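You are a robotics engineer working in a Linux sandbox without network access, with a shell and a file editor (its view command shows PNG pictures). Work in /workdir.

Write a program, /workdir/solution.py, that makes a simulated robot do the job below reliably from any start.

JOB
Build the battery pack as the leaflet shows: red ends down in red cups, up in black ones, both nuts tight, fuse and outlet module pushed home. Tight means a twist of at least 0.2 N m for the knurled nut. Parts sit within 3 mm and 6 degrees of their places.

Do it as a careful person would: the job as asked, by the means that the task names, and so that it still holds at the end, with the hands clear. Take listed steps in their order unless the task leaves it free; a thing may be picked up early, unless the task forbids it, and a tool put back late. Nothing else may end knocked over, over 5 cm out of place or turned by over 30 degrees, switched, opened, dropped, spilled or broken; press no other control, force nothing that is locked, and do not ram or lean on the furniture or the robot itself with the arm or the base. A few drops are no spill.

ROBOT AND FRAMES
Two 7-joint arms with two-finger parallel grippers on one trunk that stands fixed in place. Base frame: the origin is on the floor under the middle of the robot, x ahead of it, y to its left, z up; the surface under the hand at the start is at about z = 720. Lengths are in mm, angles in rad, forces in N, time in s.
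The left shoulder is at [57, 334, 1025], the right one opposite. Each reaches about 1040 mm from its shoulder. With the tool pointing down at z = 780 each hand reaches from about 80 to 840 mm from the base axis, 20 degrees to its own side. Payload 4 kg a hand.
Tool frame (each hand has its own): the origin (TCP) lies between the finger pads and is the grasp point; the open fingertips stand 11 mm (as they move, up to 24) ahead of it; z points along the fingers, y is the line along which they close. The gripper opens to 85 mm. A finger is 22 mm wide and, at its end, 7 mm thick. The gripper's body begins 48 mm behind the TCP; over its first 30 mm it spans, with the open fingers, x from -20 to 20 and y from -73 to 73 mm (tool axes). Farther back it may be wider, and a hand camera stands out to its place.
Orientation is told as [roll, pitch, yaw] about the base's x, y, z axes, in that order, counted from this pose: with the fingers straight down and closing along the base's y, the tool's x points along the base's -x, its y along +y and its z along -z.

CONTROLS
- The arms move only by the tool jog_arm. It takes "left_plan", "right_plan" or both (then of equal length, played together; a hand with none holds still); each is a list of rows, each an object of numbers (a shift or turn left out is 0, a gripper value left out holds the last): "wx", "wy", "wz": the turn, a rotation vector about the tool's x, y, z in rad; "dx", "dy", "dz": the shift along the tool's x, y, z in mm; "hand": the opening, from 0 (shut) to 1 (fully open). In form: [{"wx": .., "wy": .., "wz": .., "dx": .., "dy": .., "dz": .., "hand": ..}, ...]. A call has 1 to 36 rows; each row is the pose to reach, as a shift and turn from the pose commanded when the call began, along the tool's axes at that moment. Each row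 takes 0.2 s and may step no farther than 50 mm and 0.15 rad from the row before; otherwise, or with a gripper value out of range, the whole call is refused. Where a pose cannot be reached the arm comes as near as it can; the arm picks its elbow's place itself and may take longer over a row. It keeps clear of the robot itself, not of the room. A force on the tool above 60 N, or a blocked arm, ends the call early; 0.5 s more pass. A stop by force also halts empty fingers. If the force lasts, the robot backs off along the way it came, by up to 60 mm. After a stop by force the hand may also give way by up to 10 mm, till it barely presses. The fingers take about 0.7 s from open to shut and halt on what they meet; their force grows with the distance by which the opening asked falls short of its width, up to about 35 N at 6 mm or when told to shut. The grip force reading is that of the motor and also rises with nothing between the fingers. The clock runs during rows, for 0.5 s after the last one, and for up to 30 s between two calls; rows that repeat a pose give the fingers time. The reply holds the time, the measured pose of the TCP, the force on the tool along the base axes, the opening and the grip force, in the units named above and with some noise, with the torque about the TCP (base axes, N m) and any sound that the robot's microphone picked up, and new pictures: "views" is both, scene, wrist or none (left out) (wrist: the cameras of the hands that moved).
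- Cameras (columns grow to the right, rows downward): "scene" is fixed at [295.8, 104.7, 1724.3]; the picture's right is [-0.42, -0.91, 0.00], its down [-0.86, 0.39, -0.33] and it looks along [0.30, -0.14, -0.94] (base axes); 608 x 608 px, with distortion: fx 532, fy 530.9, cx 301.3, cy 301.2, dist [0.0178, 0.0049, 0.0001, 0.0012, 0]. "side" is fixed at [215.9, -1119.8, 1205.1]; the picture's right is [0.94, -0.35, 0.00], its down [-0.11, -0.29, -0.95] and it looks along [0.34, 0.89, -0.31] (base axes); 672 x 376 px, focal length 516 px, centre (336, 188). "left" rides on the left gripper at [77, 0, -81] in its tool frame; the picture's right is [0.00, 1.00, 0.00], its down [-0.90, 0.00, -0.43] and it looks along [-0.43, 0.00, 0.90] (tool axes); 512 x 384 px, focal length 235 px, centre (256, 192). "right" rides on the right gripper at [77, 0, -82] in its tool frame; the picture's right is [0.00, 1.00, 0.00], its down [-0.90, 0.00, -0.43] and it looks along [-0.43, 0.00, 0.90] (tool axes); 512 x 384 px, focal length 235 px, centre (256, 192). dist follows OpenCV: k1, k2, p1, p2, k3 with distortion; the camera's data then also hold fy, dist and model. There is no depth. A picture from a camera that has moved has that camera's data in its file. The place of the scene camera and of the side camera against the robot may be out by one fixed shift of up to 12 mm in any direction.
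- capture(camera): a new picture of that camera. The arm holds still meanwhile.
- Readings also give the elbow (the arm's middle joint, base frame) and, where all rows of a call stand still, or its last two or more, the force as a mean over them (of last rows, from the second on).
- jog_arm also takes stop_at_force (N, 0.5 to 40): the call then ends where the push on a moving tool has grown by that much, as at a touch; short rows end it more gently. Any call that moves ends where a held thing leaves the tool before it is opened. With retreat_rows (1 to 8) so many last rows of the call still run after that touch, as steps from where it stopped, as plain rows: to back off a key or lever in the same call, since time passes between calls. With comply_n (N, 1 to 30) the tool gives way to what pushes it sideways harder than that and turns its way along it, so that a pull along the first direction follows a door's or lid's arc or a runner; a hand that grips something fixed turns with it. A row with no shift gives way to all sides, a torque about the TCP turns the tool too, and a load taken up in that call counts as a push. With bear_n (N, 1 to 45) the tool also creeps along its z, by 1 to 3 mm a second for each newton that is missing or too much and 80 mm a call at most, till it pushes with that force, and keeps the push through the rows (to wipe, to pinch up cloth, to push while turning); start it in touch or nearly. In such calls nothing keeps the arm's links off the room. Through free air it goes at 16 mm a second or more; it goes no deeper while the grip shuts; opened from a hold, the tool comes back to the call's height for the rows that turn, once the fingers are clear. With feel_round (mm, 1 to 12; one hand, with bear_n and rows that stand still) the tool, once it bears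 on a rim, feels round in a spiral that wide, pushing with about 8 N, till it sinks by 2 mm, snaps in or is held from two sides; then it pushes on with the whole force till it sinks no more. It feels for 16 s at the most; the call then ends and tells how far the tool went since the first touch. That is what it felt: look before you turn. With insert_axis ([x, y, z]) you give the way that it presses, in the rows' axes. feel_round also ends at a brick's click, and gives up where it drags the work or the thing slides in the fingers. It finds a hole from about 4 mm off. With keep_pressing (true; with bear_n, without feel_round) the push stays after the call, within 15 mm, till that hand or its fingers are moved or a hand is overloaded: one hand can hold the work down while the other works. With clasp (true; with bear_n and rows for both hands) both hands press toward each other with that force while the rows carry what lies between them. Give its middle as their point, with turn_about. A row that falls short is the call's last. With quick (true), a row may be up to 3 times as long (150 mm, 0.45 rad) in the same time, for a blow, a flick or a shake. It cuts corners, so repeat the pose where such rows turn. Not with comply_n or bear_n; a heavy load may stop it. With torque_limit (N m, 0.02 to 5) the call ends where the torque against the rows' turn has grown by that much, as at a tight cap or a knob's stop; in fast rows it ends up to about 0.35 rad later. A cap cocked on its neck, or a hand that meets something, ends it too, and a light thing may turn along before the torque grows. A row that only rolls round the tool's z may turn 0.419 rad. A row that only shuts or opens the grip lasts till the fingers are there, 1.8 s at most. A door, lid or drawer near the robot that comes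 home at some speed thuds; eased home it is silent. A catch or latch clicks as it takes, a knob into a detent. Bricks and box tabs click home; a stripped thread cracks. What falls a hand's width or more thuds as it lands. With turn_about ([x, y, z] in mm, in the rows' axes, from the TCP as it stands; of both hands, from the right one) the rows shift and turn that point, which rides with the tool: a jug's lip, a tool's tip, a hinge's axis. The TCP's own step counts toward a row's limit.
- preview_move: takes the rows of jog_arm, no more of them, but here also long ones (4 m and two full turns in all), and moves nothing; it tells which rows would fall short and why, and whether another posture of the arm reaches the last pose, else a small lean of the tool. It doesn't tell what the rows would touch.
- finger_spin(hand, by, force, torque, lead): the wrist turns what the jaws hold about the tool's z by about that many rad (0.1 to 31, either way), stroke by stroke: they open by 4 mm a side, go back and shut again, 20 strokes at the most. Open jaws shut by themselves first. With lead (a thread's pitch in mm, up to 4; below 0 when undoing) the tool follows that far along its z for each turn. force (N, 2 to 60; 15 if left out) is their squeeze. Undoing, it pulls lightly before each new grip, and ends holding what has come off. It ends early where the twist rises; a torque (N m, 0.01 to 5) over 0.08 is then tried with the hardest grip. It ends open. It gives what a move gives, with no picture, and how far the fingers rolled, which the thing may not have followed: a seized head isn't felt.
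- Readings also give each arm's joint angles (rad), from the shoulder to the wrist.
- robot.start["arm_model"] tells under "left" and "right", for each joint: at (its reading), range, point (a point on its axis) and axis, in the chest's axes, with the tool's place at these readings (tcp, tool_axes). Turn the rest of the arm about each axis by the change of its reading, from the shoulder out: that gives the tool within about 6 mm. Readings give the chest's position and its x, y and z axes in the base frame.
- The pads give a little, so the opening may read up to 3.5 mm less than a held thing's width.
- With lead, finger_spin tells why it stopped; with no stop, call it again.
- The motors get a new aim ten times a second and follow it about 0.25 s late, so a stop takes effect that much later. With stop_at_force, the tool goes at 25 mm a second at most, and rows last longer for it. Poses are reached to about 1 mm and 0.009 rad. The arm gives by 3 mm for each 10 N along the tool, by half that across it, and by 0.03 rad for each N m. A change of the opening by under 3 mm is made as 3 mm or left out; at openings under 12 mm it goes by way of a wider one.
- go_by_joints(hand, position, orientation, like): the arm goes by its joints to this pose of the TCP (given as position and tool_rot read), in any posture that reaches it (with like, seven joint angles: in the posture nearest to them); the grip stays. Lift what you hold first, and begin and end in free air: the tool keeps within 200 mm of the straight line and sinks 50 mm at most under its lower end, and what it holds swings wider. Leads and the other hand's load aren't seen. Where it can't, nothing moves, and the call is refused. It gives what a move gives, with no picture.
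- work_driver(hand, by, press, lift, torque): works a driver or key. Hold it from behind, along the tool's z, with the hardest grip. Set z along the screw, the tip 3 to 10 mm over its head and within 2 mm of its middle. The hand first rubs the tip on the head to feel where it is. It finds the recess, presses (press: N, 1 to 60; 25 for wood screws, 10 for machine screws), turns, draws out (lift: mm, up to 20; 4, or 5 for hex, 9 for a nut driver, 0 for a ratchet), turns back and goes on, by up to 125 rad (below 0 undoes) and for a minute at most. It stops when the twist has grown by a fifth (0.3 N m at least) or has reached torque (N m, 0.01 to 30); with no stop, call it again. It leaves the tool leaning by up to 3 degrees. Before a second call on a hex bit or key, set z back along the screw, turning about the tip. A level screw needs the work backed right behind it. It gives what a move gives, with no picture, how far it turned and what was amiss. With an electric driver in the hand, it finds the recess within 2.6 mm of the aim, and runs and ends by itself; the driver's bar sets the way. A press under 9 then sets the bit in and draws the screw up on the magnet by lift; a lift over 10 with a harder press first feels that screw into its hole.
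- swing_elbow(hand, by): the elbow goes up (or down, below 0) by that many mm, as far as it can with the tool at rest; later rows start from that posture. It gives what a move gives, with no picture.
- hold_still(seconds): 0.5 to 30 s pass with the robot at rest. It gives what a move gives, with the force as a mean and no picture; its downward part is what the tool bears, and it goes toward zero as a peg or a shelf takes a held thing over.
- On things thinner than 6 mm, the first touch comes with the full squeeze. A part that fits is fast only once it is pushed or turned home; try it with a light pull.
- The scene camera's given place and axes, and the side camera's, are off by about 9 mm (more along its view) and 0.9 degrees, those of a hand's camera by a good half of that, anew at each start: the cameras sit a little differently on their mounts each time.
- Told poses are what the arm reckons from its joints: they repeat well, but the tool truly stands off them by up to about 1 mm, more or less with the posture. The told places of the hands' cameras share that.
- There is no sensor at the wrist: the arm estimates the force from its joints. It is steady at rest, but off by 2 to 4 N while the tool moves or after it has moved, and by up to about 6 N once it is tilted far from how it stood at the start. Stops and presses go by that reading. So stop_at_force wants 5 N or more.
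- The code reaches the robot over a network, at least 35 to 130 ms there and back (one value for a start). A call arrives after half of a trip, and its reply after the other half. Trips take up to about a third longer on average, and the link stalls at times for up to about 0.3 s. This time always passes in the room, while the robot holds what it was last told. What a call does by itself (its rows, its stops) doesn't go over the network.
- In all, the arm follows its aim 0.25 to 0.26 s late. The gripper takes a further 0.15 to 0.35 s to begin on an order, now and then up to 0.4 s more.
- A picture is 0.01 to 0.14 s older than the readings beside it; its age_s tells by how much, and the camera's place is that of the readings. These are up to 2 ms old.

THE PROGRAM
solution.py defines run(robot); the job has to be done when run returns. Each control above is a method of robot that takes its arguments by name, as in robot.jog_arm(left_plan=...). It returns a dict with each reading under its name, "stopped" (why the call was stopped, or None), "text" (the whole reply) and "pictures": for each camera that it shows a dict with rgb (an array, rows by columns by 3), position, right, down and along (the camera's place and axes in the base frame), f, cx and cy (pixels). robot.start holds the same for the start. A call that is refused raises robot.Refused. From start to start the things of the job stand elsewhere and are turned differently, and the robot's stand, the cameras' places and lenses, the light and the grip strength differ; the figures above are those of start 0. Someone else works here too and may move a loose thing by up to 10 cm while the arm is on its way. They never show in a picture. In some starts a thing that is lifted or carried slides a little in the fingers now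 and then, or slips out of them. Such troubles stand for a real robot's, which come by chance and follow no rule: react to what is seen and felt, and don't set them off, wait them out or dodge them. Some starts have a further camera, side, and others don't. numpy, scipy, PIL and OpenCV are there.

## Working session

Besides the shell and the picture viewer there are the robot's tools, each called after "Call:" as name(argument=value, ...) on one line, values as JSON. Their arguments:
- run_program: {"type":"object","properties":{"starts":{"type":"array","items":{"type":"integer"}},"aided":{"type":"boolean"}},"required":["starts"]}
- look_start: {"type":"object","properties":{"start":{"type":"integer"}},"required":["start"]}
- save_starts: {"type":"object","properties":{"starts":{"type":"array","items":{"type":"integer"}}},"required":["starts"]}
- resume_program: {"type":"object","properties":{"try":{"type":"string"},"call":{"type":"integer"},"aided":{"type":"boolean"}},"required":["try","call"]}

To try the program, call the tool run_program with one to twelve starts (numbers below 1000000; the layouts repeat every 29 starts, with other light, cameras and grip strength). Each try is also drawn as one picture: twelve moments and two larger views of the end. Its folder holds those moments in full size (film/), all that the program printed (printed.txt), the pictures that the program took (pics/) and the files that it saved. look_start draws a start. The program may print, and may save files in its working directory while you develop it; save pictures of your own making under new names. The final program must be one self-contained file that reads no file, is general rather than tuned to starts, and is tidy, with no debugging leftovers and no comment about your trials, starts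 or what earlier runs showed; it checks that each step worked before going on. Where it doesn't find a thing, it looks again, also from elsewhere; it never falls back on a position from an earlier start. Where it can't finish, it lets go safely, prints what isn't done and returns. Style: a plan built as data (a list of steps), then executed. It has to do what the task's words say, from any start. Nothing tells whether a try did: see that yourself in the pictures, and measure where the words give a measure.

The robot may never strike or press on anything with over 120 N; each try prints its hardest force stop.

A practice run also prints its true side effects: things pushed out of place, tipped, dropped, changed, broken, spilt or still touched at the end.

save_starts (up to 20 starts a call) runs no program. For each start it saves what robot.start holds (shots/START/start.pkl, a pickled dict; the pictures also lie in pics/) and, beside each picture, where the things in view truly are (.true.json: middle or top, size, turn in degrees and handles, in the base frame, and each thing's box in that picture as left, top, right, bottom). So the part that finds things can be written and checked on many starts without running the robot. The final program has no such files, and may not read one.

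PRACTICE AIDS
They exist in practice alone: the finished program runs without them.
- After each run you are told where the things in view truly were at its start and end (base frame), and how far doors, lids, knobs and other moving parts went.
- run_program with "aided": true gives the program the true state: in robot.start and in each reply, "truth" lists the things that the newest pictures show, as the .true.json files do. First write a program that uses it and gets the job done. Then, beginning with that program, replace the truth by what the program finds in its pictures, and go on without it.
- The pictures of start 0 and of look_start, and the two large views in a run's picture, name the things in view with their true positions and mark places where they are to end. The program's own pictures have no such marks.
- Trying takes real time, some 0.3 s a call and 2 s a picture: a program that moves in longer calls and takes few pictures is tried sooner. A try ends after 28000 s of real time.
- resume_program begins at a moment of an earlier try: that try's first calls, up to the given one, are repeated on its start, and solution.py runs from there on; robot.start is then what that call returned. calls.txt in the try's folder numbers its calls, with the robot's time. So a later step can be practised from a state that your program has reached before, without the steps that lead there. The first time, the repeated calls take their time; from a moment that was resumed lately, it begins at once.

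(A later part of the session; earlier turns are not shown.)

Call:
run_program(starts=[52,53,54,55,56,57])

```text
start 52: the program ran to its end; ended at 905 s after 667 calls; force stops 1, the hardest at 60 N; side effects: none; picture: runs/018_start52/film.png
truly, at the start (base frame, mm): lithium cell middle [650.0, 110.0, 764.0], turned 102.0 degrees; lithium cell middle [688.0, 343.0, 729.0], turned 4.0 degrees; lithium cell middle [625.0, 274.0, 764.0], turned 39.0 degrees; lithium cell middle [796.0, -109.0, 764.0], turned 3.0 degrees; lithium cell middle [526.0, 179.0, 764.0], turned -104.0 degrees; lithium cell middle [524.0, 244.0, 764.0], turned -66.0 degrees; lithium cell middle [621.0, 222.0, 764.0], turned 5.0 degrees; lithium cell middle [741.0, 70.0, 764.0], turned -81.0 degrees; spacer sleeve middle [814.0, 182.0, 760.0], turned -85.0 degrees; spacer sleeve middle [624.0, 169.0, 760.0], turned -75.0 degrees; cell holder middle [550.0, 40.0, 750.0], turned -90.0 degrees; red link middle [770.0, -250.0, 737.0], turned -90.0 degrees; blue link middle [771.0, -340.0, 737.0], turned 147.0 degrees; black link middle [612.0, -388.0, 737.0], turned -6.0 degrees; protection board middle [670.0, -350.0, 752.0], turned -90.0 degrees; knurled nut middle [534.0, -415.0, 739.0], turned 60.0 degrees
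truly, at the end (base frame, mm): lithium cell middle [738.0, -104.0, 773.0], turned 72.0 degrees; lithium cell middle [701.0, -130.0, 773.0], turned 101.0 degrees; lithium cell middle [738.0, -77.0, 773.0], turned 35.0 degrees; lithium cell middle [738.0, -50.0, 773.0], turned 64.0 degrees; lithium cell middle [702.0, -104.0, 773.0], turned -119.0 degrees; lithium cell middle [738.0, -131.0, 773.0], turned 87.0 degrees; lithium cell middle [702.0, -77.0, 773.0], turned -67.0 degrees; lithium cell middle [703.0, -50.0, 773.0], turned -96.0 degrees; spacer sleeve middle [720.0, -168.0, 769.0], turned -93.0 degrees; spacer sleeve middle [720.0, -12.0, 769.0], turned -122.0 degrees; cell holder middle [646.0, -84.0, 742.0], turned -93.0 degrees; red link middle [770.0, -250.0, 737.0], turned -90.0 degrees; blue link middle [771.0, -340.0, 737.0], turned 147.0 degrees; black link middle [612.0, -388.0, 737.0], turned -6.0 degrees; protection board middle [670.0, -350.0, 752.0], turned -90.0 degrees; knurled nut middle [534.0, -415.0, 739.0], turned 60.0 degrees
cell 1, red end up: test drop
cell 4, red end down: test drop
cell 7, red end down: test drop
cell 8, red end down: stopped in row 4 (left hand): the force on the tool passed its limit at 60 N (the readings are from after the stop); the commanded pose is now the measured one
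cell 8, red end down: test drop
sleeve 2: test drop
holder: test drop
holder: no way was found to fit the holder
holder: no way was found to fit the holder
holder: no way was found to fit the holder
holder: no way was found to fit the holder
holder: no way was found to fit the holder
Not done: holder; red link; black link; blue link; board; nut 1; nut 2; fuse; outlet module
END t905 calls 667

start 53: the program ran to its end; ended at 3116 s after 1292 calls; force stops 0; side effects: none; picture: runs/018_start53/film.png
truly, at the start (base frame, mm): lithium cell middle [754.0, 342.0, 764.0], turned 50.0 degrees; lithium cell middle [649.0, 281.0, 764.0], turned -7.0 degrees; lithium cell middle [715.0, 376.0, 764.0], turned -174.0 degrees; lithium cell middle [601.0, -7.0, 764.0], turned 96.0 degrees; lithium cell middle [812.0, 253.0, 764.0], turned -94.0 degrees; lithium cell middle [869.0, 402.0, 729.0], turned 87.0 degrees; lithium cell middle [564.0, 395.0, 764.0], turned 102.0 degrees; lithium cell middle [610.0, 62.0, 764.0], turned -168.0 degrees; spacer sleeve middle [660.0, 347.0, 760.0], turned -174.0 degrees; spacer sleeve middle [535.0, 314.0, 760.0], turned -9.0 degrees; cell holder middle [550.0, 140.0, 750.0], turned -90.0 degrees; red link middle [754.0, -130.0, 737.0], turned -82.0 degrees; blue link middle [743.0, -275.0, 737.0], turned -176.0 degrees; black link middle [616.0, -114.0, 737.0], turned -131.0 degrees; protection board middle [670.0, -250.0, 752.0], turned -90.0 degrees; knurled nut middle [513.0, -33.0, 739.0], turned -167.0 degrees
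truly, at the end (base frame, mm): lithium cell middle [738.0, 50.0, 773.0], turned 10.0 degrees; lithium cell middle [702.0, -3.0, 773.0], turned 8.0 degrees; lithium cell middle [738.0, -31.0, 773.0], turned 99.0 degrees; lithium cell middle [738.0, -4.0, 773.0], turned 94.0 degrees; lithium cell middle [738.0, 23.0, 773.0], turned 170.0 degrees; lithium cell middle [702.0, 24.0, 773.0], turned 70.0 degrees; lithium cell middle [927.0, -20.0, 729.0], turned -10.0 degrees; lithium cell middle [702.0, 51.0, 773.0], turned -94.0 degrees; spacer sleeve middle [719.0, -68.0, 769.0], turned -163.0 degrees; spacer sleeve middle [720.0, 88.0, 769.0], turned 30.0 degrees; cell holder middle [720.0, 10.0, 806.0], turned -91.0 degrees; red link middle [720.0, 50.0, 811.0], turned -91.0 degrees; blue link middle [720.0, 10.0, 811.0], turned -91.0 degrees; black link middle [719.0, -31.0, 811.0], turned -91.0 degrees; protection board middle [719.0, 11.0, 828.0], turned -91.0 degrees; knurled nut middle [721.0, 88.0, 829.0], turned 135.0 degrees
cell 1, red end up: test drop
cell 6, red end up: test drop
cell 3, red end down: test drop
cell 8, red end down: no way was found to fit the cell
cell 8, red end down: no way was found to fit the cell
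cell 8, red end down: no way was found to fit the cell
cell 8, red end down: no way was found to fit the cell
cell 8, red end down: no way was found to fit the cell
cell 8, red end down: no way was found to fit the cell
sleeve 1: test drop
sleeve 2: test drop
sleeve 2: go_by_joints was refused: it found no way there; nothing moved
holder: test drop
holder: the fingers did not shut on the holder
holder: the part slipped out of the fingers
red link: test drop
blue link: test drop
board: the fingers did not shut on the board
board: the fingers did not shut on the board
nut 1: test drop
nut 2: test drop
nut 2: the nut is not where it was
nut 2: the nut may have slid in the fingers
nut 2: the nut is not tight
nut 2: the nut is not tight
nut 2: the nut is not tight
Not done: nut 2; fuse; outlet module
END t3116 calls 1292

start 54: the program ran to its end; ended at 983 s after 715 calls; force stops 0; side effects: none; picture: runs/018_start54/film.png
truly, at the start (base frame, mm): lithium cell middle [644.0, 133.0, 764.0], turned -89.0 degrees; lithium cell middle [555.0, 158.0, 764.0], turned -180.0 degrees; lithium cell middle [512.0, 238.0, 764.0], turned 143.0 degrees; lithium cell middle [629.0, -133.0, 764.0], turned -162.0 degrees; lithium cell middle [597.0, 297.0, 764.0], turned 123.0 degrees; lithium cell middle [504.0, 342.0, 729.0], turned 0.0 degrees; lithium cell middle [868.0, 212.0, 729.0], turned -90.0 degrees; lithium cell middle [862.0, 83.0, 752.0], turned 40.0 degrees; spacer sleeve middle [728.0, 230.0, 760.0], turned 166.0 degrees; spacer sleeve middle [609.0, 109.0, 760.0], turned 152.0 degrees; cell holder middle [550.0, 40.0, 750.0], turned -90.0 degrees; red link middle [606.0, -256.0, 737.0], turned -26.0 degrees; blue link middle [770.0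, -302.0, 737.0], turned -90.0 degrees; black link middle [779.0, -375.0, 737.0], turned 41.0 degrees; protection board middle [670.0, -350.0, 752.0], turned -90.0 degrees; knurled nut middle [550.0, -120.0, 739.0], turned -90.0 degrees
truly, at the end (base frame, mm): lithium cell middle [703.0, -50.0, 773.0], turned -134.0 degrees; lithium cell middle [738.0, -104.0, 773.0], turned 124.0 degrees; lithium cell middle [702.0, -103.0, 773.0], turned 111.0 degrees; lithium cell middle [739.0, -50.0, 773.0], turned -88.0 degrees; lithium cell middle [703.0, -77.0, 773.0], turned -64.0 degrees; lithium cell middle [739.0, -77.0, 773.0], turned -139.0 degrees; lithium cell middle [702.0, -131.0, 773.0], turned -49.0 degrees; lithium cell middle [738.0, -130.0, 773.0], turned 34.0 degrees; spacer sleeve middle [720.0, -169.0, 769.0], turned 136.0 degrees; spacer sleeve middle [720.0, -12.0, 769.0], turned 80.0 degrees; cell holder middle [649.0, -93.0, 747.0], turned -92.0 degrees; red link middle [606.0, -256.0, 737.0], turned -26.0 degrees; blue link middle [770.0, -302.0, 737.0], turned -90.0 degrees; black link middle [779.0, -375.0, 737.0], turned 41.0 degrees; protection board middle [670.0, -350.0, 752.0], turned -90.0 degrees; knurled nut middle [550.0, -120.0, 739.0], turned -90.0 degrees
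cell 1, red end up: test drop
cell 5, red end up: test drop
cell 5, red end up: the left hand did not get there
cell 5, red end up: stopped in row 5 (left hand): the arm was blocked; the commanded pose is now the measured one
cell 5, red end up: stopped in row 2 (left hand): the arm was blocked; the commanded pose is now the measured one
cell 5, red end up: the left hand did not get there
cell 6, red end up: test drop
cell 3, red end down: the cell may have slid in the fingers
cell 7, red end down: the cell may have slid in the fingers
cell 8, red end down: test drop
sleeve 1: test drop
holder: test drop
holder: no way was found to fit the holder
holder: no way was found to fit the holder
holder: no way was found to fit the holder
holder: no way was found to fit the holder
holder: no way was found to fit the holder
Not done: holder; red link; black link; blue link; board; nut 1; nut 2; fuse; outlet module
END t983 calls 715

start 55: the program ran to its end; ended at 883 s after 606 calls; force stops 0; side effects: bp base tipped; picture: runs/018_start55/film.png
truly, at the start (base frame, mm): lithium cell middle [634.0, 264.0, 764.0], turned -4.0 degrees; lithium cell middle [608.0, 312.0, 764.0], turned -157.0 degrees; lithium cell middle [658.0, 352.0, 764.0], turned 19.0 degrees; lithium cell middle [822.0, -85.0, 764.0], turned -31.0 degrees; lithium cell middle [512.0, 298.0, 764.0], turned 63.0 degrees; lithium cell middle [539.0, 224.0, 764.0], turned 71.0 degrees; lithium cell middle [537.0, 350.0, 764.0], turned -173.0 degrees; lithium cell middle [808.0, 13.0, 764.0], turned -135.0 degrees; spacer sleeve middle [637.0, 196.0, 760.0], turned -34.0 degrees; spacer sleeve middle [698.0, 388.0, 727.0], turned 1.0 degrees; cell holder middle [550.0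, 90.0, 750.0], turned -90.0 degrees; red link middle [635.0, -142.0, 737.0], turned -51.0 degrees; blue link middle [770.0, -270.0, 737.0], turned -90.0 degrees; black link middle [743.0, -331.0, 737.0], turned -93.0 degrees; protection board middle [670.0, -300.0, 752.0], turned -90.0 degrees; knurled nut middle [550.0, -70.0, 739.0], turned -90.0 degrees
truly, at the end (base frame, mm): lithium cell middle [759.0, 83.0, 741.0], turned 167.0 degrees; lithium cell middle [814.0, 114.0, 741.0], turned -148.0 degrees; lithium cell middle [723.0, 190.0, 741.0], turned 167.0 degrees; lithium cell middle [712.0, 76.0, 741.0], turned -173.0 degrees; lithium cell middle [591.0, -35.0, 741.0], turned -80.0 degrees; lithium cell middle [553.0, 256.0, 764.0], turned -106.0 degrees; lithium cell middle [795.0, 98.0, 741.0], turned -156.0 degrees; lithium cell middle [808.0, 13.0, 764.0], turned -135.0 degrees; spacer sleeve middle [637.0, 196.0, 760.0], turned -34.0 degrees; spacer sleeve middle [698.0, 388.0, 727.0], turned 1.0 degrees; cell holder middle [550.0, 90.0, 750.0], turned -90.0 degrees; red link middle [628.0, -143.0, 737.0], turned -46.0 degrees; blue link middle [770.0, -270.0, 737.0], turned -90.0 degrees; black link middle [743.0, -331.0, 737.0], turned -93.0 degrees; protection board middle [670.0, -300.0, 752.0], turned -90.0 degrees; knurled nut middle [550.0, -70.0, 739.0], turned -90.0 degrees
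cell 3, red end down: test drop
cell 3, red end down: the cell may have slid in the fingers
cell 3, red end down: the base is not where it was
cell 3, red end down: the cell is not where it was
cell 3, red end down: the cell is not where it was
cell 3, red end down: the cell may have slid in the fingers
cell 4, red end down: test drop
cell 4, red end down: no way was found to fit the cell
cell 4, red end down: the part slipped out of the fingers
cell 4, red end down: the left hand did not get there
cell 4, red end down: the base is not where it was
cell 4, red end down: the cell is not where it was
Not done: cell 4, red end down; cell 7, red end down; cell 8, red end down; sleeve 1; sleeve 2; holder; red link; black link; blue link; board; nut 1; nut 2; fuse; outlet module
END t883 calls 606

start 56: the program ran to its end; ended at 751 s after 598 calls; force stops 0; side effects: none; picture: runs/018_start56/film.png
truly, at the start (base frame, mm): lithium cell middle [548.0, 187.0, 764.0], turned 134.0 degrees; lithium cell middle [620.0, 209.0, 764.0], turned 71.0 degrees; lithium cell middle [756.0, 115.0, 764.0], turned -35.0 degrees; lithium cell middle [797.0, -112.0, 764.0], turned 49.0 degrees; lithium cell middle [742.0, 169.0, 764.0], turned 108.0 degrees; lithium cell middle [693.0, 183.0, 764.0], turned -177.0 degrees; lithium cell middle [600.0, 255.0, 764.0], turned 18.0 degrees; lithium cell middle [604.0, -206.0, 764.0], turned 18.0 degrees; spacer sleeve middle [620.0, 112.0, 760.0], turned 100.0 degrees; spacer sleeve middle [670.0, 217.0, 760.0], turned -61.0 degrees; cell holder middle [550.0, -10.0, 750.0], turned -90.0 degrees; red link middle [779.0, -292.0, 737.0], turned 57.0 degrees; blue link middle [770.0, -370.0, 737.0], turned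 -90.0 degrees; black link middle [594.0, -363.0, 737.0], turned -8.0 degrees; protection board middle [670.0, -400.0, 752.0], turned -90.0 degrees; knurled nut middle [550.0, -170.0, 739.0], turned -90.0 degrees
truly, at the end (base frame, mm): lithium cell middle [702.0, -153.0, 773.0], turned 74.0 degrees; lithium cell middle [702.0, -127.0, 773.0], turned -129.0 degrees; lithium cell middle [738.0, -154.0, 773.0], turned -5.0 degrees; lithium cell middle [702.0, -100.0, 773.0], turned 59.0 degrees; lithium cell middle [738.0, -127.0, 773.0], turned -34.0 degrees; lithium cell middle [701.0, -180.0, 773.0], turned 123.0 degrees; lithium cell middle [738.0, -181.0, 773.0], turned 41.0 degrees; lithium cell middle [738.0, -100.0, 773.0], turned 93.0 degrees; spacer sleeve middle [720.0, -218.0, 769.0], turned 142.0 degrees; spacer sleeve middle [721.0, -62.0, 769.0], turned -106.0 degrees; cell holder middle [650.0, -142.0, 742.0], turned -90.0 degrees; red link middle [779.0, -292.0, 737.0], turned 57.0 degrees; blue link middle [770.0, -370.0, 737.0], turned -90.0 degrees; black link middle [594.0, -363.0, 737.0], turned -8.0 degrees; protection board middle [670.0, -400.0, 752.0], turned -90.0 degrees; knurled nut middle [550.0, -170.0, 739.0], turned -90.0 degrees
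cell 4, red end down: test drop
cell 8, red end down: test drop
sleeve 2: test drop
holder: test drop
holder: no way was found to fit the holder
holder: no way was found to fit the holder
holder: no way was found to fit the holder
holder: no way was found to fit the holder
holder: no way was found to fit the holder
Not done: holder; red link; black link; blue link; board; nut 1; nut 2; fuse; outlet module
END t751 calls 598

start 57: the program ran to its end; ended at 1275 s after 969 calls; force stops 0; side effects: none; picture: runs/018_start57/film.png
truly, at the start (base frame, mm): lithium cell middle [658.0, 214.0, 764.0], turned 89.0 degrees; lithium cell middle [645.0, 316.0, 764.0], turned -174.0 degrees; lithium cell middle [570.0, 234.0, 764.0], turned 114.0 degrees; lithium cell middle [701.0, 94.0, 764.0], turned -44.0 degrees; lithium cell middle [670.0, 401.0, 729.0], turned -4.0 degrees; lithium cell middle [753.0, 340.0, 764.0], turned 71.0 degrees; lithium cell middle [704.0, 343.0, 764.0], turned -103.0 degrees; lithium cell middle [794.0, -11.0, 764.0], turned -109.0 degrees; spacer sleeve middle [593.0, 335.0, 760.0], turned 101.0 degrees; spacer sleeve middle [816.0, 174.0, 760.0], turned -79.0 degrees; cell holder middle [550.0, 90.0, 750.0], turned -90.0 degrees; red link middle [780.0, -165.0, 737.0], turned 92.0 degrees; blue link middle [754.0, -265.0, 737.0], turned 55.0 degrees; black link middle [770.0, -340.0, 737.0], turned -90.0 degrees; protection board middle [670.0, -300.0, 752.0], turned -90.0 degrees; knurled nut middle [532.0, -126.0, 739.0], turned -12.0 degrees
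truly, at the end (base frame, mm): lithium cell middle [738.0, -81.0, 773.0], turned -25.0 degrees; lithium cell middle [739.0, -53.0, 773.0], turned 140.0 degrees; lithium cell middle [738.0, -27.0, 773.0], turned -46.0 degrees; lithium cell middle [703.0, -27.0, 773.0], turned 86.0 degrees; lithium cell middle [702.0, -80.0, 773.0], turned 33.0 degrees; lithium cell middle [702.0, 1.0, 773.0], turned 81.0 degrees; lithium cell middle [703.0, -53.0, 773.0], turned -124.0 degrees; lithium cell middle [738.0, 0.0, 773.0], turned -80.0 degrees; spacer sleeve middle [721.0, 39.0, 769.0], turned 40.0 degrees; spacer sleeve middle [782.0, -125.0, 739.0], turned 168.0 degrees; cell holder middle [650.0, -40.0, 742.0], turned -90.0 degrees; red link middle [780.0, -165.0, 737.0], turned 92.0 degrees; blue link middle [754.0, -265.0, 737.0], turned 55.0 degrees; black link middle [770.0, -340.0, 737.0], turned -90.0 degrees; protection board middle [670.0, -300.0, 752.0], turned -90.0 degrees; knurled nut middle [532.0, -126.0, 739.0], turned -12.0 degrees
cell 1, red end up: test drop
cell 2, red end up: test drop
cell 2, red end up: the cell may have slid in the fingers
cell 2, red end up: the cell may have slid in the fingers
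cell 6, red end up: test drop
cell 6, red end up: the left hand did not get there
cell 6, red end up: stopped in row 3 (left hand): the arm was blocked; the commanded pose is now the measured one
cell 3, red end down: test drop
cell 4, red end down: the cell may have slid in the fingers
cell 7, red end down: test drop
cell 8, red end down: the cell may have slid in the fingers
cell 8, red end down: the cell is not where it was
sleeve 2: test drop
sleeve 2: no way was found to fit the sleeve
sleeve 2: no way was found to fit the sleeve
sleeve 2: no way was found to fit the sleeve
sleeve 2: no way was found to fit the sleeve
sleeve 2: no way was found to fit the sleeve
holder: test drop
holder: no way was found to fit the holder
holder: no way was found to fit the holder
holder: no way was found to fit the holder
holder: no way was found to fit the holder
holder: no way was found to fit the holder
Not done: holder; red link; black link; blue link; board; nut 1; nut 2; fuse; outlet module
END t1275 calls 969
```

```bash
cd /workdir; ls runs | tail -20; wc -l src/*.py; cat dev/x8.py; cat dev/lg.sh dev/f.sh
```

```text
013_start6
013_start7
014_start0
015_start44
015_start46
015_start47
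015_start48
015_start49
015_start50
015_start51
015_start59
015_start60
016_start49
017_start13
018_start52
018_start53
018_start54
018_start55
018_start56
018_start57
   249 src/10_geometry.py
   184 src/20_shapes.py
   315 src/30_vision.py
   170 src/35_search.py
   335 src/40_scene.py
    60 src/45_relief.py
   297 src/50_arms.py
   254 src/60_routes.py
   374 src/70_work.py
    36 src/90_plan.py
  2274 total
# stress test: let go of parts on the way, at random
import random
MOST_TROUBLES = 6
RNG = random.Random(); ST = dict(drop=False, seen=set())
@wrap(Body, 'play')
def _(old, self, paths, openings=None, **k):
    h = self.holder
    if ST['drop'] and ST.get('kind') == 'seat' and h in paths and k.get('quick') and len(paths[h]) > 3:
        n = len(paths[h]); i = n - 1 if RNG.random() < .4 else RNG.randint(n // 3, n - 1)
        openings = dict(openings or {}); ST['drop'] = False
        paths = {a: list(p) + [p[-1]] * 3 for a, p in paths.items()}
        openings = {a: list(openings.get(a, [None] * n)) + [None] * 3 for a in paths}
        i = max(i - 1, 0); openings[h][i:] = [min(h.width + 25, 85)] * (n + 3 - i)
        log('DROP', h.load.shape.name, 'row', i, 'of', n, paths[h][min(i + 2, n)][:3, 3].round())
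        h.load = None; old(self, paths, openings, **k)
        raise Trouble('test drop')
    return old(self, paths, openings, **k)
@wrap(Builder, 'deliver')
def _(old, self, move, step):
    if step.shape in (RED_LINK, BLUE_LINK, HOLDER, BOARD) and step.name not in ST['seen'] and UNDER:
        ST['seen'].add(step.name); a = move.arm; o = self.body.other(a)
        try:
            self.body.travel({a: (shift(600, a.side * 50, 960) @ facing(-a.side * 70, 70), None), o: (shift(600, -a.side * 110, 900) @ facing(a.side * 90, 85), 85)}, self.relief())
            v = self.body.look(o); cv2.imwrite('under_%s.jpg' % step.shape.name.split()[0], v.rgb[..., ::-1])
        except Trouble as e: log('under', e)
    ST['kind'] = 'seat'
    try: return old(self, move, step)
    finally: ST['kind'] = None
UNDER = True
@wrap(Builder, 'carry_out')
def _(old, self, step):
    ST['drop'] = RNG.random() < (.4 if step.shape is CELL else .75)
    r = old(self, step)
    log('RESULT', step.name, r, 'troubles', self.troubles)
    if not r and step.shape not in LARGE_PARTS:
        ST['fails'] = ST.get('fails', 0) + 1
        return ST['fails'] < 2
    return r
#!/bin/bash
# lg.sh run from to : compact log between two patterns
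sed -n "/$2/,/$3/p" /workdir/runs/$1/log.txt | sed -e "s/{'quick': True}/q/; s/jog_arm //; s/{'stop_at_force': \([0-9.]*\)}/sf\1/; s/  */ /g; s/\[ /[/g; s/'//g; s/the right tool went since the first touch/went/; s/the left tool went since the first touch/went/" | cut -c1-${4:-190}
#!/bin/bash
# drop routine lines
grep -v "follow base\|  *miss\| q [LR]\| r3 .*o[0-9.]*$" | sed 's/ e\[[^]]*\]\/[0-9.]*//; s/finger_spin {hand: [a-z]*, /spin {/'
```

```bash
cd /workdir; cat src/70_work.py src/90_plan.py
```

```text
# ---------------------------------------------------------------------------
# The work: looking, fetching, passing, seating, and checking each of them.
# ---------------------------------------------------------------------------

# Stations of a hand camera: x and distance from the middle of the point that it looks at, heading and tilt.
# The second sweep is made only where the first one leaves something unfound; after trouble they are staggered.
SWEEPS = (
    ((620, 330, 180, 0), (660, 110, 225, -5), (740, 110, -25, 25), (760, 340, 0, 25), (570, 250, 0, 20), (690, 190, -90, 0)),
    ((700, 480, -90, 0), (620, 80, -90, 0), (850, 140, -20, 35), (830, 420, 15, 35), (590, 470, 30, 15), (560, 100, -30, 10)),
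)
STATION_ORDER = ((0, 1), (1, 0), (2, 3), (3, 2), (4, 5), (5, 4))
STAGGERS = (0, 35, -35)
UNSEEN_TABLE = [box(680, 0, 420, 1400, TABLE_HEIGHT, 850), box(980, 0, 160, 1400, TABLE_HEIGHT, 1020)]
TOUCH, PUSH = 7.0, 22.0
GIVE = 0.8
SEEN = 0.25
SEATED, PLUGGED, PLUG_GRIP = 4.0, 5.5, 11.5
THREAD, PITCH, TWIST, TIGHT = 5.5, 1.0, 0.33, 0.26
NUT_GRIP, NUT_OPENING = 3.5, 38
MOST_MOVES, MOST_TROUBLES, MOST_CHECKS, MOST_SPINS = 40, 9, 3, 7
AIMS = (0.5, 0.5, 0.6, 0.8, np.inf)


class Builder:
    """Carries out the steps of the plan."""

    def __init__(self, robot):
        self.body, self.scene = Body(robot), Scene()
        self.fitted, self.done, self.troubles, self.failures = {}, set(), 0, []
        self.stale, self.doubtful = True, False

    def relief(self, *but):
        return Relief(self.scene.solids(*but) or UNSEEN_TABLE)

    def seat(self, step):
        return self.scene.one(step.host).pose @ step.offset

    # -- Looking --

    def sweep(self, stations):
        """Views of the whole mat from both hands."""
        middle, views = (self.scene.mat.middle[1] if self.scene.mat else -50) + STAGGERS[self.troubles % 3], []
        for pair in STATION_ORDER:
            goals = {}
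            for arm, station in zip(self.body.arms, pair):
                x, y, heading, tilt = stations[station]
                point = np.array([x, middle + arm.side * y, TABLE_HEIGHT + MAT_THICKNESS])
                goals[arm] = arm.looking_at(point, 330, facing(arm.side * heading, tilt)), FULL_OPENING
            self.body.travel(goals, self.relief())
            for arm in self.body.arms:
                views.append(self.body.look(arm))
                views[-1].cover_hand(arm.load.solids if arm.load else ())
        return views

    def take_stock(self):
        views, held = [], [arm.load for arm in self.body.arms if arm.load]
        for stations in SWEEPS:
            views += self.sweep(stations)
            self.scene.take_in(views, held)
            if not self.scene.missing(PARTS, held):
                break
        if not self.scene.pack:
            raise Trouble("the base was not found")
        self.stale = False

    def glance(self, arm, things):
        """One picture, which sets right the poses of the hand, its load and some things."""
        view, hiding = self.body.look(arm), []
        view.error.pose = np.eye(4) if things else arm.error
        if arm.load:
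            (score, arm.load.pose), (slid_score, _) = self.scene.fit_load([view], arm.load)
            if slid_score > score + 0.1 + 0.12 * arm.checks or score < SEEN and not arm.checks:
                raise Trouble(f"the {arm.load.shape.name} may have slid in the fingers")
            hiding = moved(view.hand, arm.load.solids)
        if things:
            if self.scene.follow(view, things, hiding) < SEEN:
                self.stale = True
                raise Trouble(f"the {things[0].shape.name} is not where it was")
            arm.error = view.error.pose
        return view

    def examine(self, arm):
        """Shows a load to the other hand's camera, to learn how it lies in the fingers."""
        other, load = self.body.other(arm), arm.load
        arm.error = other.error = np.eye(4)
        shown, attitude = shift(620, arm.side * 20, 960) @ facing(arm.side * 30, 0), facing(arm.side * 75, 72)
        eye = apply(shown, load.middle) - apply(attitude, other.told_mount[:3, 3] + (170 + load.shape.radius / 2) * (Z - X / 8))
        self.body.travel({arm: (shown, None), other: (pose(eye) @ attitude, FULL_OPENING)}, self.relief())
        (score, place), slid = self.scene.fit_load([self.body.look(arm), self.body.look(other)], load)
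        if slid[0] > score + 0.04:
            score, place = slid
        load.pose = load.gripped = place
        arm.checks += 1
        if score < SEEN or arm.checks > MOST_CHECKS:
            self.shed(arm)

    # -- Handling --

    def take_hold(self, arm, thing, place, width):
        """Shuts a hand on a part that is at a place."""
        self.body.grip(arm, 0)
        if not width - 5 < arm.opening < width + 2.5:
            self.body.grip(arm, max(width, arm.opening) + 8)
            raise Trouble(f"the fingers did not shut on the {thing.shape.name}")
        thing.pose = thing.gripped = squared(thing.shape, inv(arm.tool) @ place, width)
        arm.load, arm.width, arm.checks = thing, width, 0

    def let_go(self, arm, place):
        """Opens a hand as far as there is room, leaves its part at a place, and rises."""
        thing, arm.load = arm.load, None
        self.body.grip(arm, arm.width + self.relief().slack(arm.tool, arm.width, 14))
        thing.pose, thing.askew = place, False
        self.scene.things.append(thing)
        self.body.rise(arm, 6, 20, 42)
        return thing

    def sink(self, arm, level, force=TOUCH):
        """Goes straight down till the hand pushes with a force, or would at a level. Returns its height over that."""
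        depths, whole = [0.0], arm.target[2, 3] - level + force * GIVE
        while depths[-1] < whole:
            depths.append(min(depths[-1] + (5 if 6 < depths[-1] < whole - 22 and force == TOUCH else 2), whole))
        self.body.play({arm: [shift(z=-depth) @ arm.target for depth in depths[1:] or depths]}, stop_at_force=force)
        height = arm.tool[2, 3] - level
        if gap(arm.aim, arm.told)[0] > 3:
            self.body.play({arm: [shift(z=-1) @ arm.tool]})
        return height

    def shed(self, arm):
        """Puts down a load on a free spot by touch, however it lies in the fingers."""
        shape, attitude = arm.load.shape, aligning(arm.target[:3, 2], -Z) @ pose(axes=arm.target[:3, :3])
        lowest = pose(free_spots(self.body, self.scene, shape)[0] + fingertip(arm.opening) * Z) @ attitude
        self.body.travel({arm: (arm.within_reach(shift(z=2 * shape.radius) @ lowest), None)}, self.relief())
        self.sink(arm, lowest[2, 3])
        arm.load, self.stale = None, True
        self.body.grip(arm, min(arm.opening + 14, FULL_OPENING))

    def fetch(self, move, step):
        arm, thing, relief = move.arm, move.thing, self.relief(move.thing)
        planned = thing.pose
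        opening = min(move.width + relief.slack(move.tool, move.width, 20), FULL_OPENING)
        rise = self.relief().excess(move.tool[None], arm.bulk(opening), 12)[0] + 18
        self.body.travel({arm: (shift(z=rise) @ move.tool, opening)}, self.relief())
        view = self.glance(arm, [thing])
        if not self.troubles and next(self.scene.gone(view), None):
            raise Trouble("something has been moved")
        if thing.shape.fold == ROUND:
            thing.pose = pose(thing.pose[:3, 3]) @ aligning(planned[:3, 2], thing.pose[:3, 2]) @ pose(axes=planned[:3, :3])
        tool = thing.pose @ inv(planned) @ move.tool
        path = stretch(arm.target, shift(z=rise - 6) @ tool, 10) + [shift(z=z) @ tool for z in (*np.arange(rise - 14, 6, -8), 3, 0)]
        path = [arm.within_reach(tool) for tool in path]
        if self.body.play({arm: path}, stop_at_force=10)["stopped"] and arm.tool[2, 3] > tool[2, 3] + 2:
            raise Trouble(f"the fingers met something on the way to the {thing.shape.name}")
        self.take_hold(arm, thing, thing.pose, move.width)
        self.scene.things.remove(thing)

    def hand_over(self, move, step):
        giver, taker, planned = move.arm, self.body.other(move.arm), move.arm.load.pose
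        opening, taker.error = min(move.width + 16, FULL_OPENING), np.eye(4)
        self.body.travel({giver: (move.tool, None), taker: (move.tool @ move.taking @ shift(z=-STANDOFF), opening)}, self.relief())
        self.glance(giver, [])
        offered, views = Thing(step.shape, giver.tool @ giver.load.pose), [self.body.look(taker)]
        goal = offered.pose @ inv(planned) @ move.taking
        self.body.glide(taker, goal @ shift(z=-24))
        try:
            if self.body.glide(taker, goal, 8, stop_at_force=10)["stopped"]:
                raise Trouble("the hands did not meet well")
            views.append(self.body.look(taker))
            fingers = Solids(moved(giver.tool, gripper(giver.opening)))
            traces = [Trace(view, offered, fingers) for view in views]
            adjust(traces, [Freedom([offered], pose(offered.middle), OFFERED)], [3, 2, 1.5])
            self.take_hold(taker, giver.load, offered.pose, move.width)
        except Trouble:
            self.body.glide(taker, goal @ shift(z=-STANDOFF))
            raise
        giver.load = None
        self.body.grip(giver, min(giver.width + 12, FULL_OPENING))
        self.body.glide(giver, giver.target @ shift(z=-STANDOFF))

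    def park(self, move, step):
        arm, planned = move.arm, move.arm.load.pose
        self.body.travel({arm: (shift(z=16) @ move.tool, None)}, self.relief())
        self.glance(arm, [])
        tool = move.tool @ planned @ inv(arm.load.pose)
        self.body.glide(arm, shift(z=6) @ tool)
        if self.sink(arm, tool[2, 3]) > SEATED:
            self.stale = True
            raise Trouble("something is in the way on the mat")
        self.glance(arm, [self.let_go(arm, move.tool @ planned)])

    def deliver(self, move, step):
        arm = move.arm
        twin = inv(self.seat(step)) @ move.tool @ arm.load.pose

        def over(height):
            return shift(z=height) @ self.seat(step) @ twin @ inv(arm.load.pose)

        low = step.entry + 3
        high = max(self.relief().excess(move.tool[None], arm.bulk(arm.opening), 16)[0] + 14, low + 8)
        covering = step.shape in LARGE_PARTS
        self.body.travel({arm: (shift(-70 * covering) @ over(high), None)}, self.relief())
        self.glance(arm, self.scene.pack)
        path = stretch(arm.target, over(high), 25) + stretch(over(high), over(low + 3), 20) + [over(low)]
        self.body.play({arm: [arm.within_reach(tool) for tool in path]})
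        for near_enough in AIMS:
            self.glance(arm, [] if covering else self.scene.pack)
            arm.aim = arm.told
            if self.miss(arm, over(0)) < near_enough:
                break
            self.body.play({arm: stretch(arm.target, over(low + 3), 20) + [over(low + 1.5), over(low)]})
        step.insert(self, arm, step, over(0)[2, 3])
        self.adopt(self.let_go(arm, self.seat(step)), step)
        self.confirm(arm, step)

    @staticmethod
    def miss(arm, tool):
        """How far, sideways, the underside of the load is from where it would be at a tool pose."""
        hull = apply(arm.load.pose, arm.load.shape.hull)
        now, then = apply(arm.tool, hull), apply(tool, hull)
        return norm((now - then)[then[:, 2] < then[:, 2].min() + 1, :2], axis=1).max()

    def in_seat(self, thing, step):
        """Whether a thing is in a step's seat, or farther down its thread than that."""
        seat = self.seat(step)
        place = shift(z=np.clip(apply(seat, thing.shape.middle)[2] - thing.middle[2], 0, THREAD)) @ thing.pose
        return any(np.less(gap(place, twin), (2.5, 9)).all() for twin in seat @ step.shape.twins)

    def adopt(self, thing, step):
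        self.scene.join(thing, self.scene.one(step.host).seat @ step.offset)
        self.fitted[step.name] = thing

    def confirm(self, arm, step):
        """Looks whether a step's part is in its seat; if not, it counts as loose again."""
        if self.scene.bears_out(self.glance(arm, self.scene.pack), self.fitted[step.name], True) is False:
            self.scene.pack.remove(self.fitted.pop(step.name))
            raise Trouble(f"the {step.shape.name} is not seen in its place")

    # -- Ways to bring a part home; `level` is the height of the hand when the part is there --

    def feel_round(self, arm, level):
        """Feels for the hole with a part that bears on a rim, and lowers it. Returns its height over its seat."""
        self.body.play({arm: [arm.target]}, bear_n=8, feel_round=3, insert_axis=(-arm.tool[2, :3]).tolist())
        return self.sink(arm, level)

    def slide_home(self, arm, step, level):
        if self.sink(arm, level) > SEATED and self.feel_round(arm, level) > SEATED:
            raise Trouble(f"the {step.shape.name} does not go down")

    def plug_in(self, arm, step, level):
        if self.sink(arm, level) < PLUG_GRIP and self.sink(arm, level, PUSH) < PLUGGED:
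            return
        if self.feel_round(arm, level) > PLUG_GRIP or self.sink(arm, level, PUSH) > PLUGGED:
            raise Trouble(f"the {step.shape.name} does not go in")

    # -- Ways to make a part fast once it is in --

    def hover(self, step, height, opening):
        """Brings the hand that reaches it best over a step's part, pointing at a spot on that part's axis.

        Returns the arm, and its pose with the fingertips at that spot.
        """
        def pointing(attitude):
            tips = apply(self.fitted[step.name].pose, height * Z)
            return pose(tips, attitude[:3, :3]) @ shift(z=-fingertip(opening))

        options = []
        for arm, heading in itertools.product(self.body.arms, range(0, 360, 30)):
            tool = pointing(arm.within_reach(shift(z=3) @ pointing(facing(heading, 0))))
            cost = arm.strain(tool) + angle(tool[:3, 2], -Z) / 2 + gap(arm.tool, tool)[0] / 1000
            options.append((cost + self.relief().crowding(shift(z=3)[None] @ tool, opening)[0].clip(0, 9), arm, tool))
        _, arm, tool = min(options, key=lambda option: option[0])
        self.body.travel({arm: (shift(z=24) @ tool, opening)}, self.relief())
        self.glance(arm, self.scene.pack)
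        self.body.play({arm: [arm.within_reach(shift(z=z) @ pointing(tool)) for z in (20, 16, 13)]})
        return arm, pointing(tool)

    def press_home(self, step):
        arm, tool = self.hover(step, step.shape.high[2], 0)
        self.sink(arm, tool[2, 3])
        height = self.sink(arm, tool[2, 3], PUSH + 8)
        self.body.rise(arm, 6, 20, 42)
        self.confirm(arm, step)
        if height > SEATED:
            raise Trouble(f"the {step.shape.name} stands proud")

    def gauge(self, arm, nut):
        """Looks how high on its rod a nut is, and returns its height over the board."""
        self.scene.sound(self.glance(arm, self.scene.pack), nut, BOARD_TOP + np.arange(-1, THREAD + 3, 0.25))
        return nut.seat[2, 3] - BOARD_TOP

    def tighten(self, step):
        nut = self.fitted[step.name]
        arm, tool = self.hover(step, NUT_GRIP, NUT_OPENING)
        tool = shift(z=BOARD_TOP - nut.seat[2, 3] + min(self.gauge(arm, nut), THREAD)) @ tool
        self.body.play({arm: [shift(z=z) @ tool for z in (9, 5, 2, 0)]}, stop_at_force=10)
        for _ in range(MOST_SPINS):
            why = self.body.work(arm, "finger_spin", by=31, force=15, torque=TWIST, lead=PITCH)["stopped"] or ""
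            if why:
                break
            upright = aligning(arm.tool[:3, 2], tool[:3, 2]) @ pose(axes=arm.tool[:3, :3])
            self.body.glide(arm, shift(*tool[:2, 3], arm.tool[2, 3]) @ upright)
        self.body.rise(arm, 5, 14)
        height = self.gauge(arm, nut)
        self.body.rise(arm, 28)
        self.confirm(arm, step)
        slipping = re.search(r"at about ([\d.]+) N m", why)
        if height > 2.5 or not (float(slipping[1]) >= TIGHT if slipping else "torque" in why):
            raise Trouble("the nut is not tight")

    # -- One step --

    def advance(self, step):
        """Makes the next move toward the end of a step."""
        if self.doubtful and self.body.holder:
            self.examine(self.body.holder)
        self.doubtful = False
        if self.stale:
            self.take_stock()
        if step.name in self.fitted:
            if step.secure:
                step.secure(self, step)
            self.done.add(step.name)
            return
        things = [thing for thing in self.scene.loose if thing.shape is step.shape]
        for thing in things:
            if self.in_seat(thing, step):
                return self.adopt(thing, step)
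        if not things and not self.body.holder:
            raise Trouble(f"no {step.shape.name} was found")
        strays = [thing for thing in things if self.scene.over_pack(thing)]
        move = Router(self.body, self.scene, step, self.seat(step), self.failures).next_move(strays or things)
        if move is NO_MOVE:
            if self.body.holder:
                self.shed(self.body.holder)
            raise Trouble(f"no way was found to fit the {step.shape.name}")
        try:
            {"fetch": self.fetch, "pass": self.hand_over, "park": self.park, "seat": self.deliver}[move.kind](move, step)
        except Trouble:
            self.failures.append((move.arm, move.taking if move.kind == "pass" else move.tool))
            if move.thing in self.scene.loose and self.troubles:
                self.scene.things.remove(move.thing)
            raise

    def recover(self):
        """After trouble the hands rise; a part that is still held is to be examined, else all is looked over anew."""
        for arm in self.body.arms:
            with contextlib.suppress(Trouble):
                if arm.tool[2, 3] < 930:
                    self.body.rise(arm, 8, 25, 50)
        self.doubtful, self.stale = True, self.stale or not self.body.holder

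    def carry_out(self, step):
        """Returns whether the step got done."""
        self.troubles, self.failures = 0, []
        for _ in range(MOST_MOVES):
            try:
                self.advance(step)
            except Trouble as trouble:
                print(f"{step.name}: {trouble}")
                self.troubles += 1
                self.recover()
            if step.name in self.done or self.troubles == MOST_TROUBLES:
                break
        return step.name in self.done

    def stand_clear(self):
        """Puts down what is still held, and takes the hands away from the work."""
        for arm in self.body.arms:
            with contextlib.suppress(Trouble):
                if arm.load:
                    self.shed(arm)
        with contextlib.suppress(Trouble):
            self.body.travel({arm: (arm.rest, None) for arm in self.body.arms}, self.relief())


# ---------------------------------------------------------------------------
# The plan, in the leaflet's order. A step has its part, the thing and the pose
# in which that has its seat, the way down from first touch to seat, how it is
# put in, how it is made fast afterwards, and how far the hand may lean.
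# ---------------------------------------------------------------------------

Step = namedtuple("Step", "name shape host offset entry insert secure most_lean", defaults=(Builder.slide_home, None, 90))

PLAN = [
    *(Step(f"cell {i + 1}, red end up", CELL, BASE, shift(x, y, 9.7), 12.8)
      for i, (x, y, colour) in enumerate(CUPS) if colour == "black"),
    *(Step(f"cell {i + 1}, red end down", CELL, BASE, shift(x, y, 74.7) @ UPSIDE_DOWN, 12.8)
      for i, (x, y, colour) in enumerate(CUPS) if colour == "red"),
    *(Step(f"sleeve {i + 1}", SLEEVE, BASE, shift(0, y, 9.7), ROD_TOP - 9.7) for i, y in enumerate(RODS)),
    Step("holder", HOLDER, BASE, shift(0, 0, 64.7), ROD_TOP - 64.7),
    Step("red link", RED_LINK, HOLDER, shift(0, 40.5, 10), 14),
    Step("black link", BLACK_LINK, HOLDER, shift(0, -40.5, 10), 14),
    Step("blue link", BLUE_LINK, HOLDER, shift(0, 0, 10), 14),
    Step("board", BOARD, BASE, shift(0, 0, 84.7), ROD_TOP - 84.7),
    *(Step(f"nut {i + 1}", NUT, BASE, shift(0, y, BOARD_TOP + THREAD), ROD_TOP - BOARD_TOP - THREAD,
           secure=Builder.tighten, most_lean=7)
      for i, y in enumerate(RODS)),
    Step("fuse", FUSE, BOARD, pose(FUSE_SOCKET), 16.5, Builder.plug_in, Builder.press_home),
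    Step("outlet module", OUTLET, BOARD, pose(OUTLET_SOCKET), 9.7, Builder.plug_in, Builder.press_home),
]


def run(robot):
    builder = Builder(robot)
    for index, step in enumerate(PLAN):
        if not builder.carry_out(step):
            print("Not done:", "; ".join(step.name for step in PLAN[index:]))
            break
    builder.stand_clear()
```

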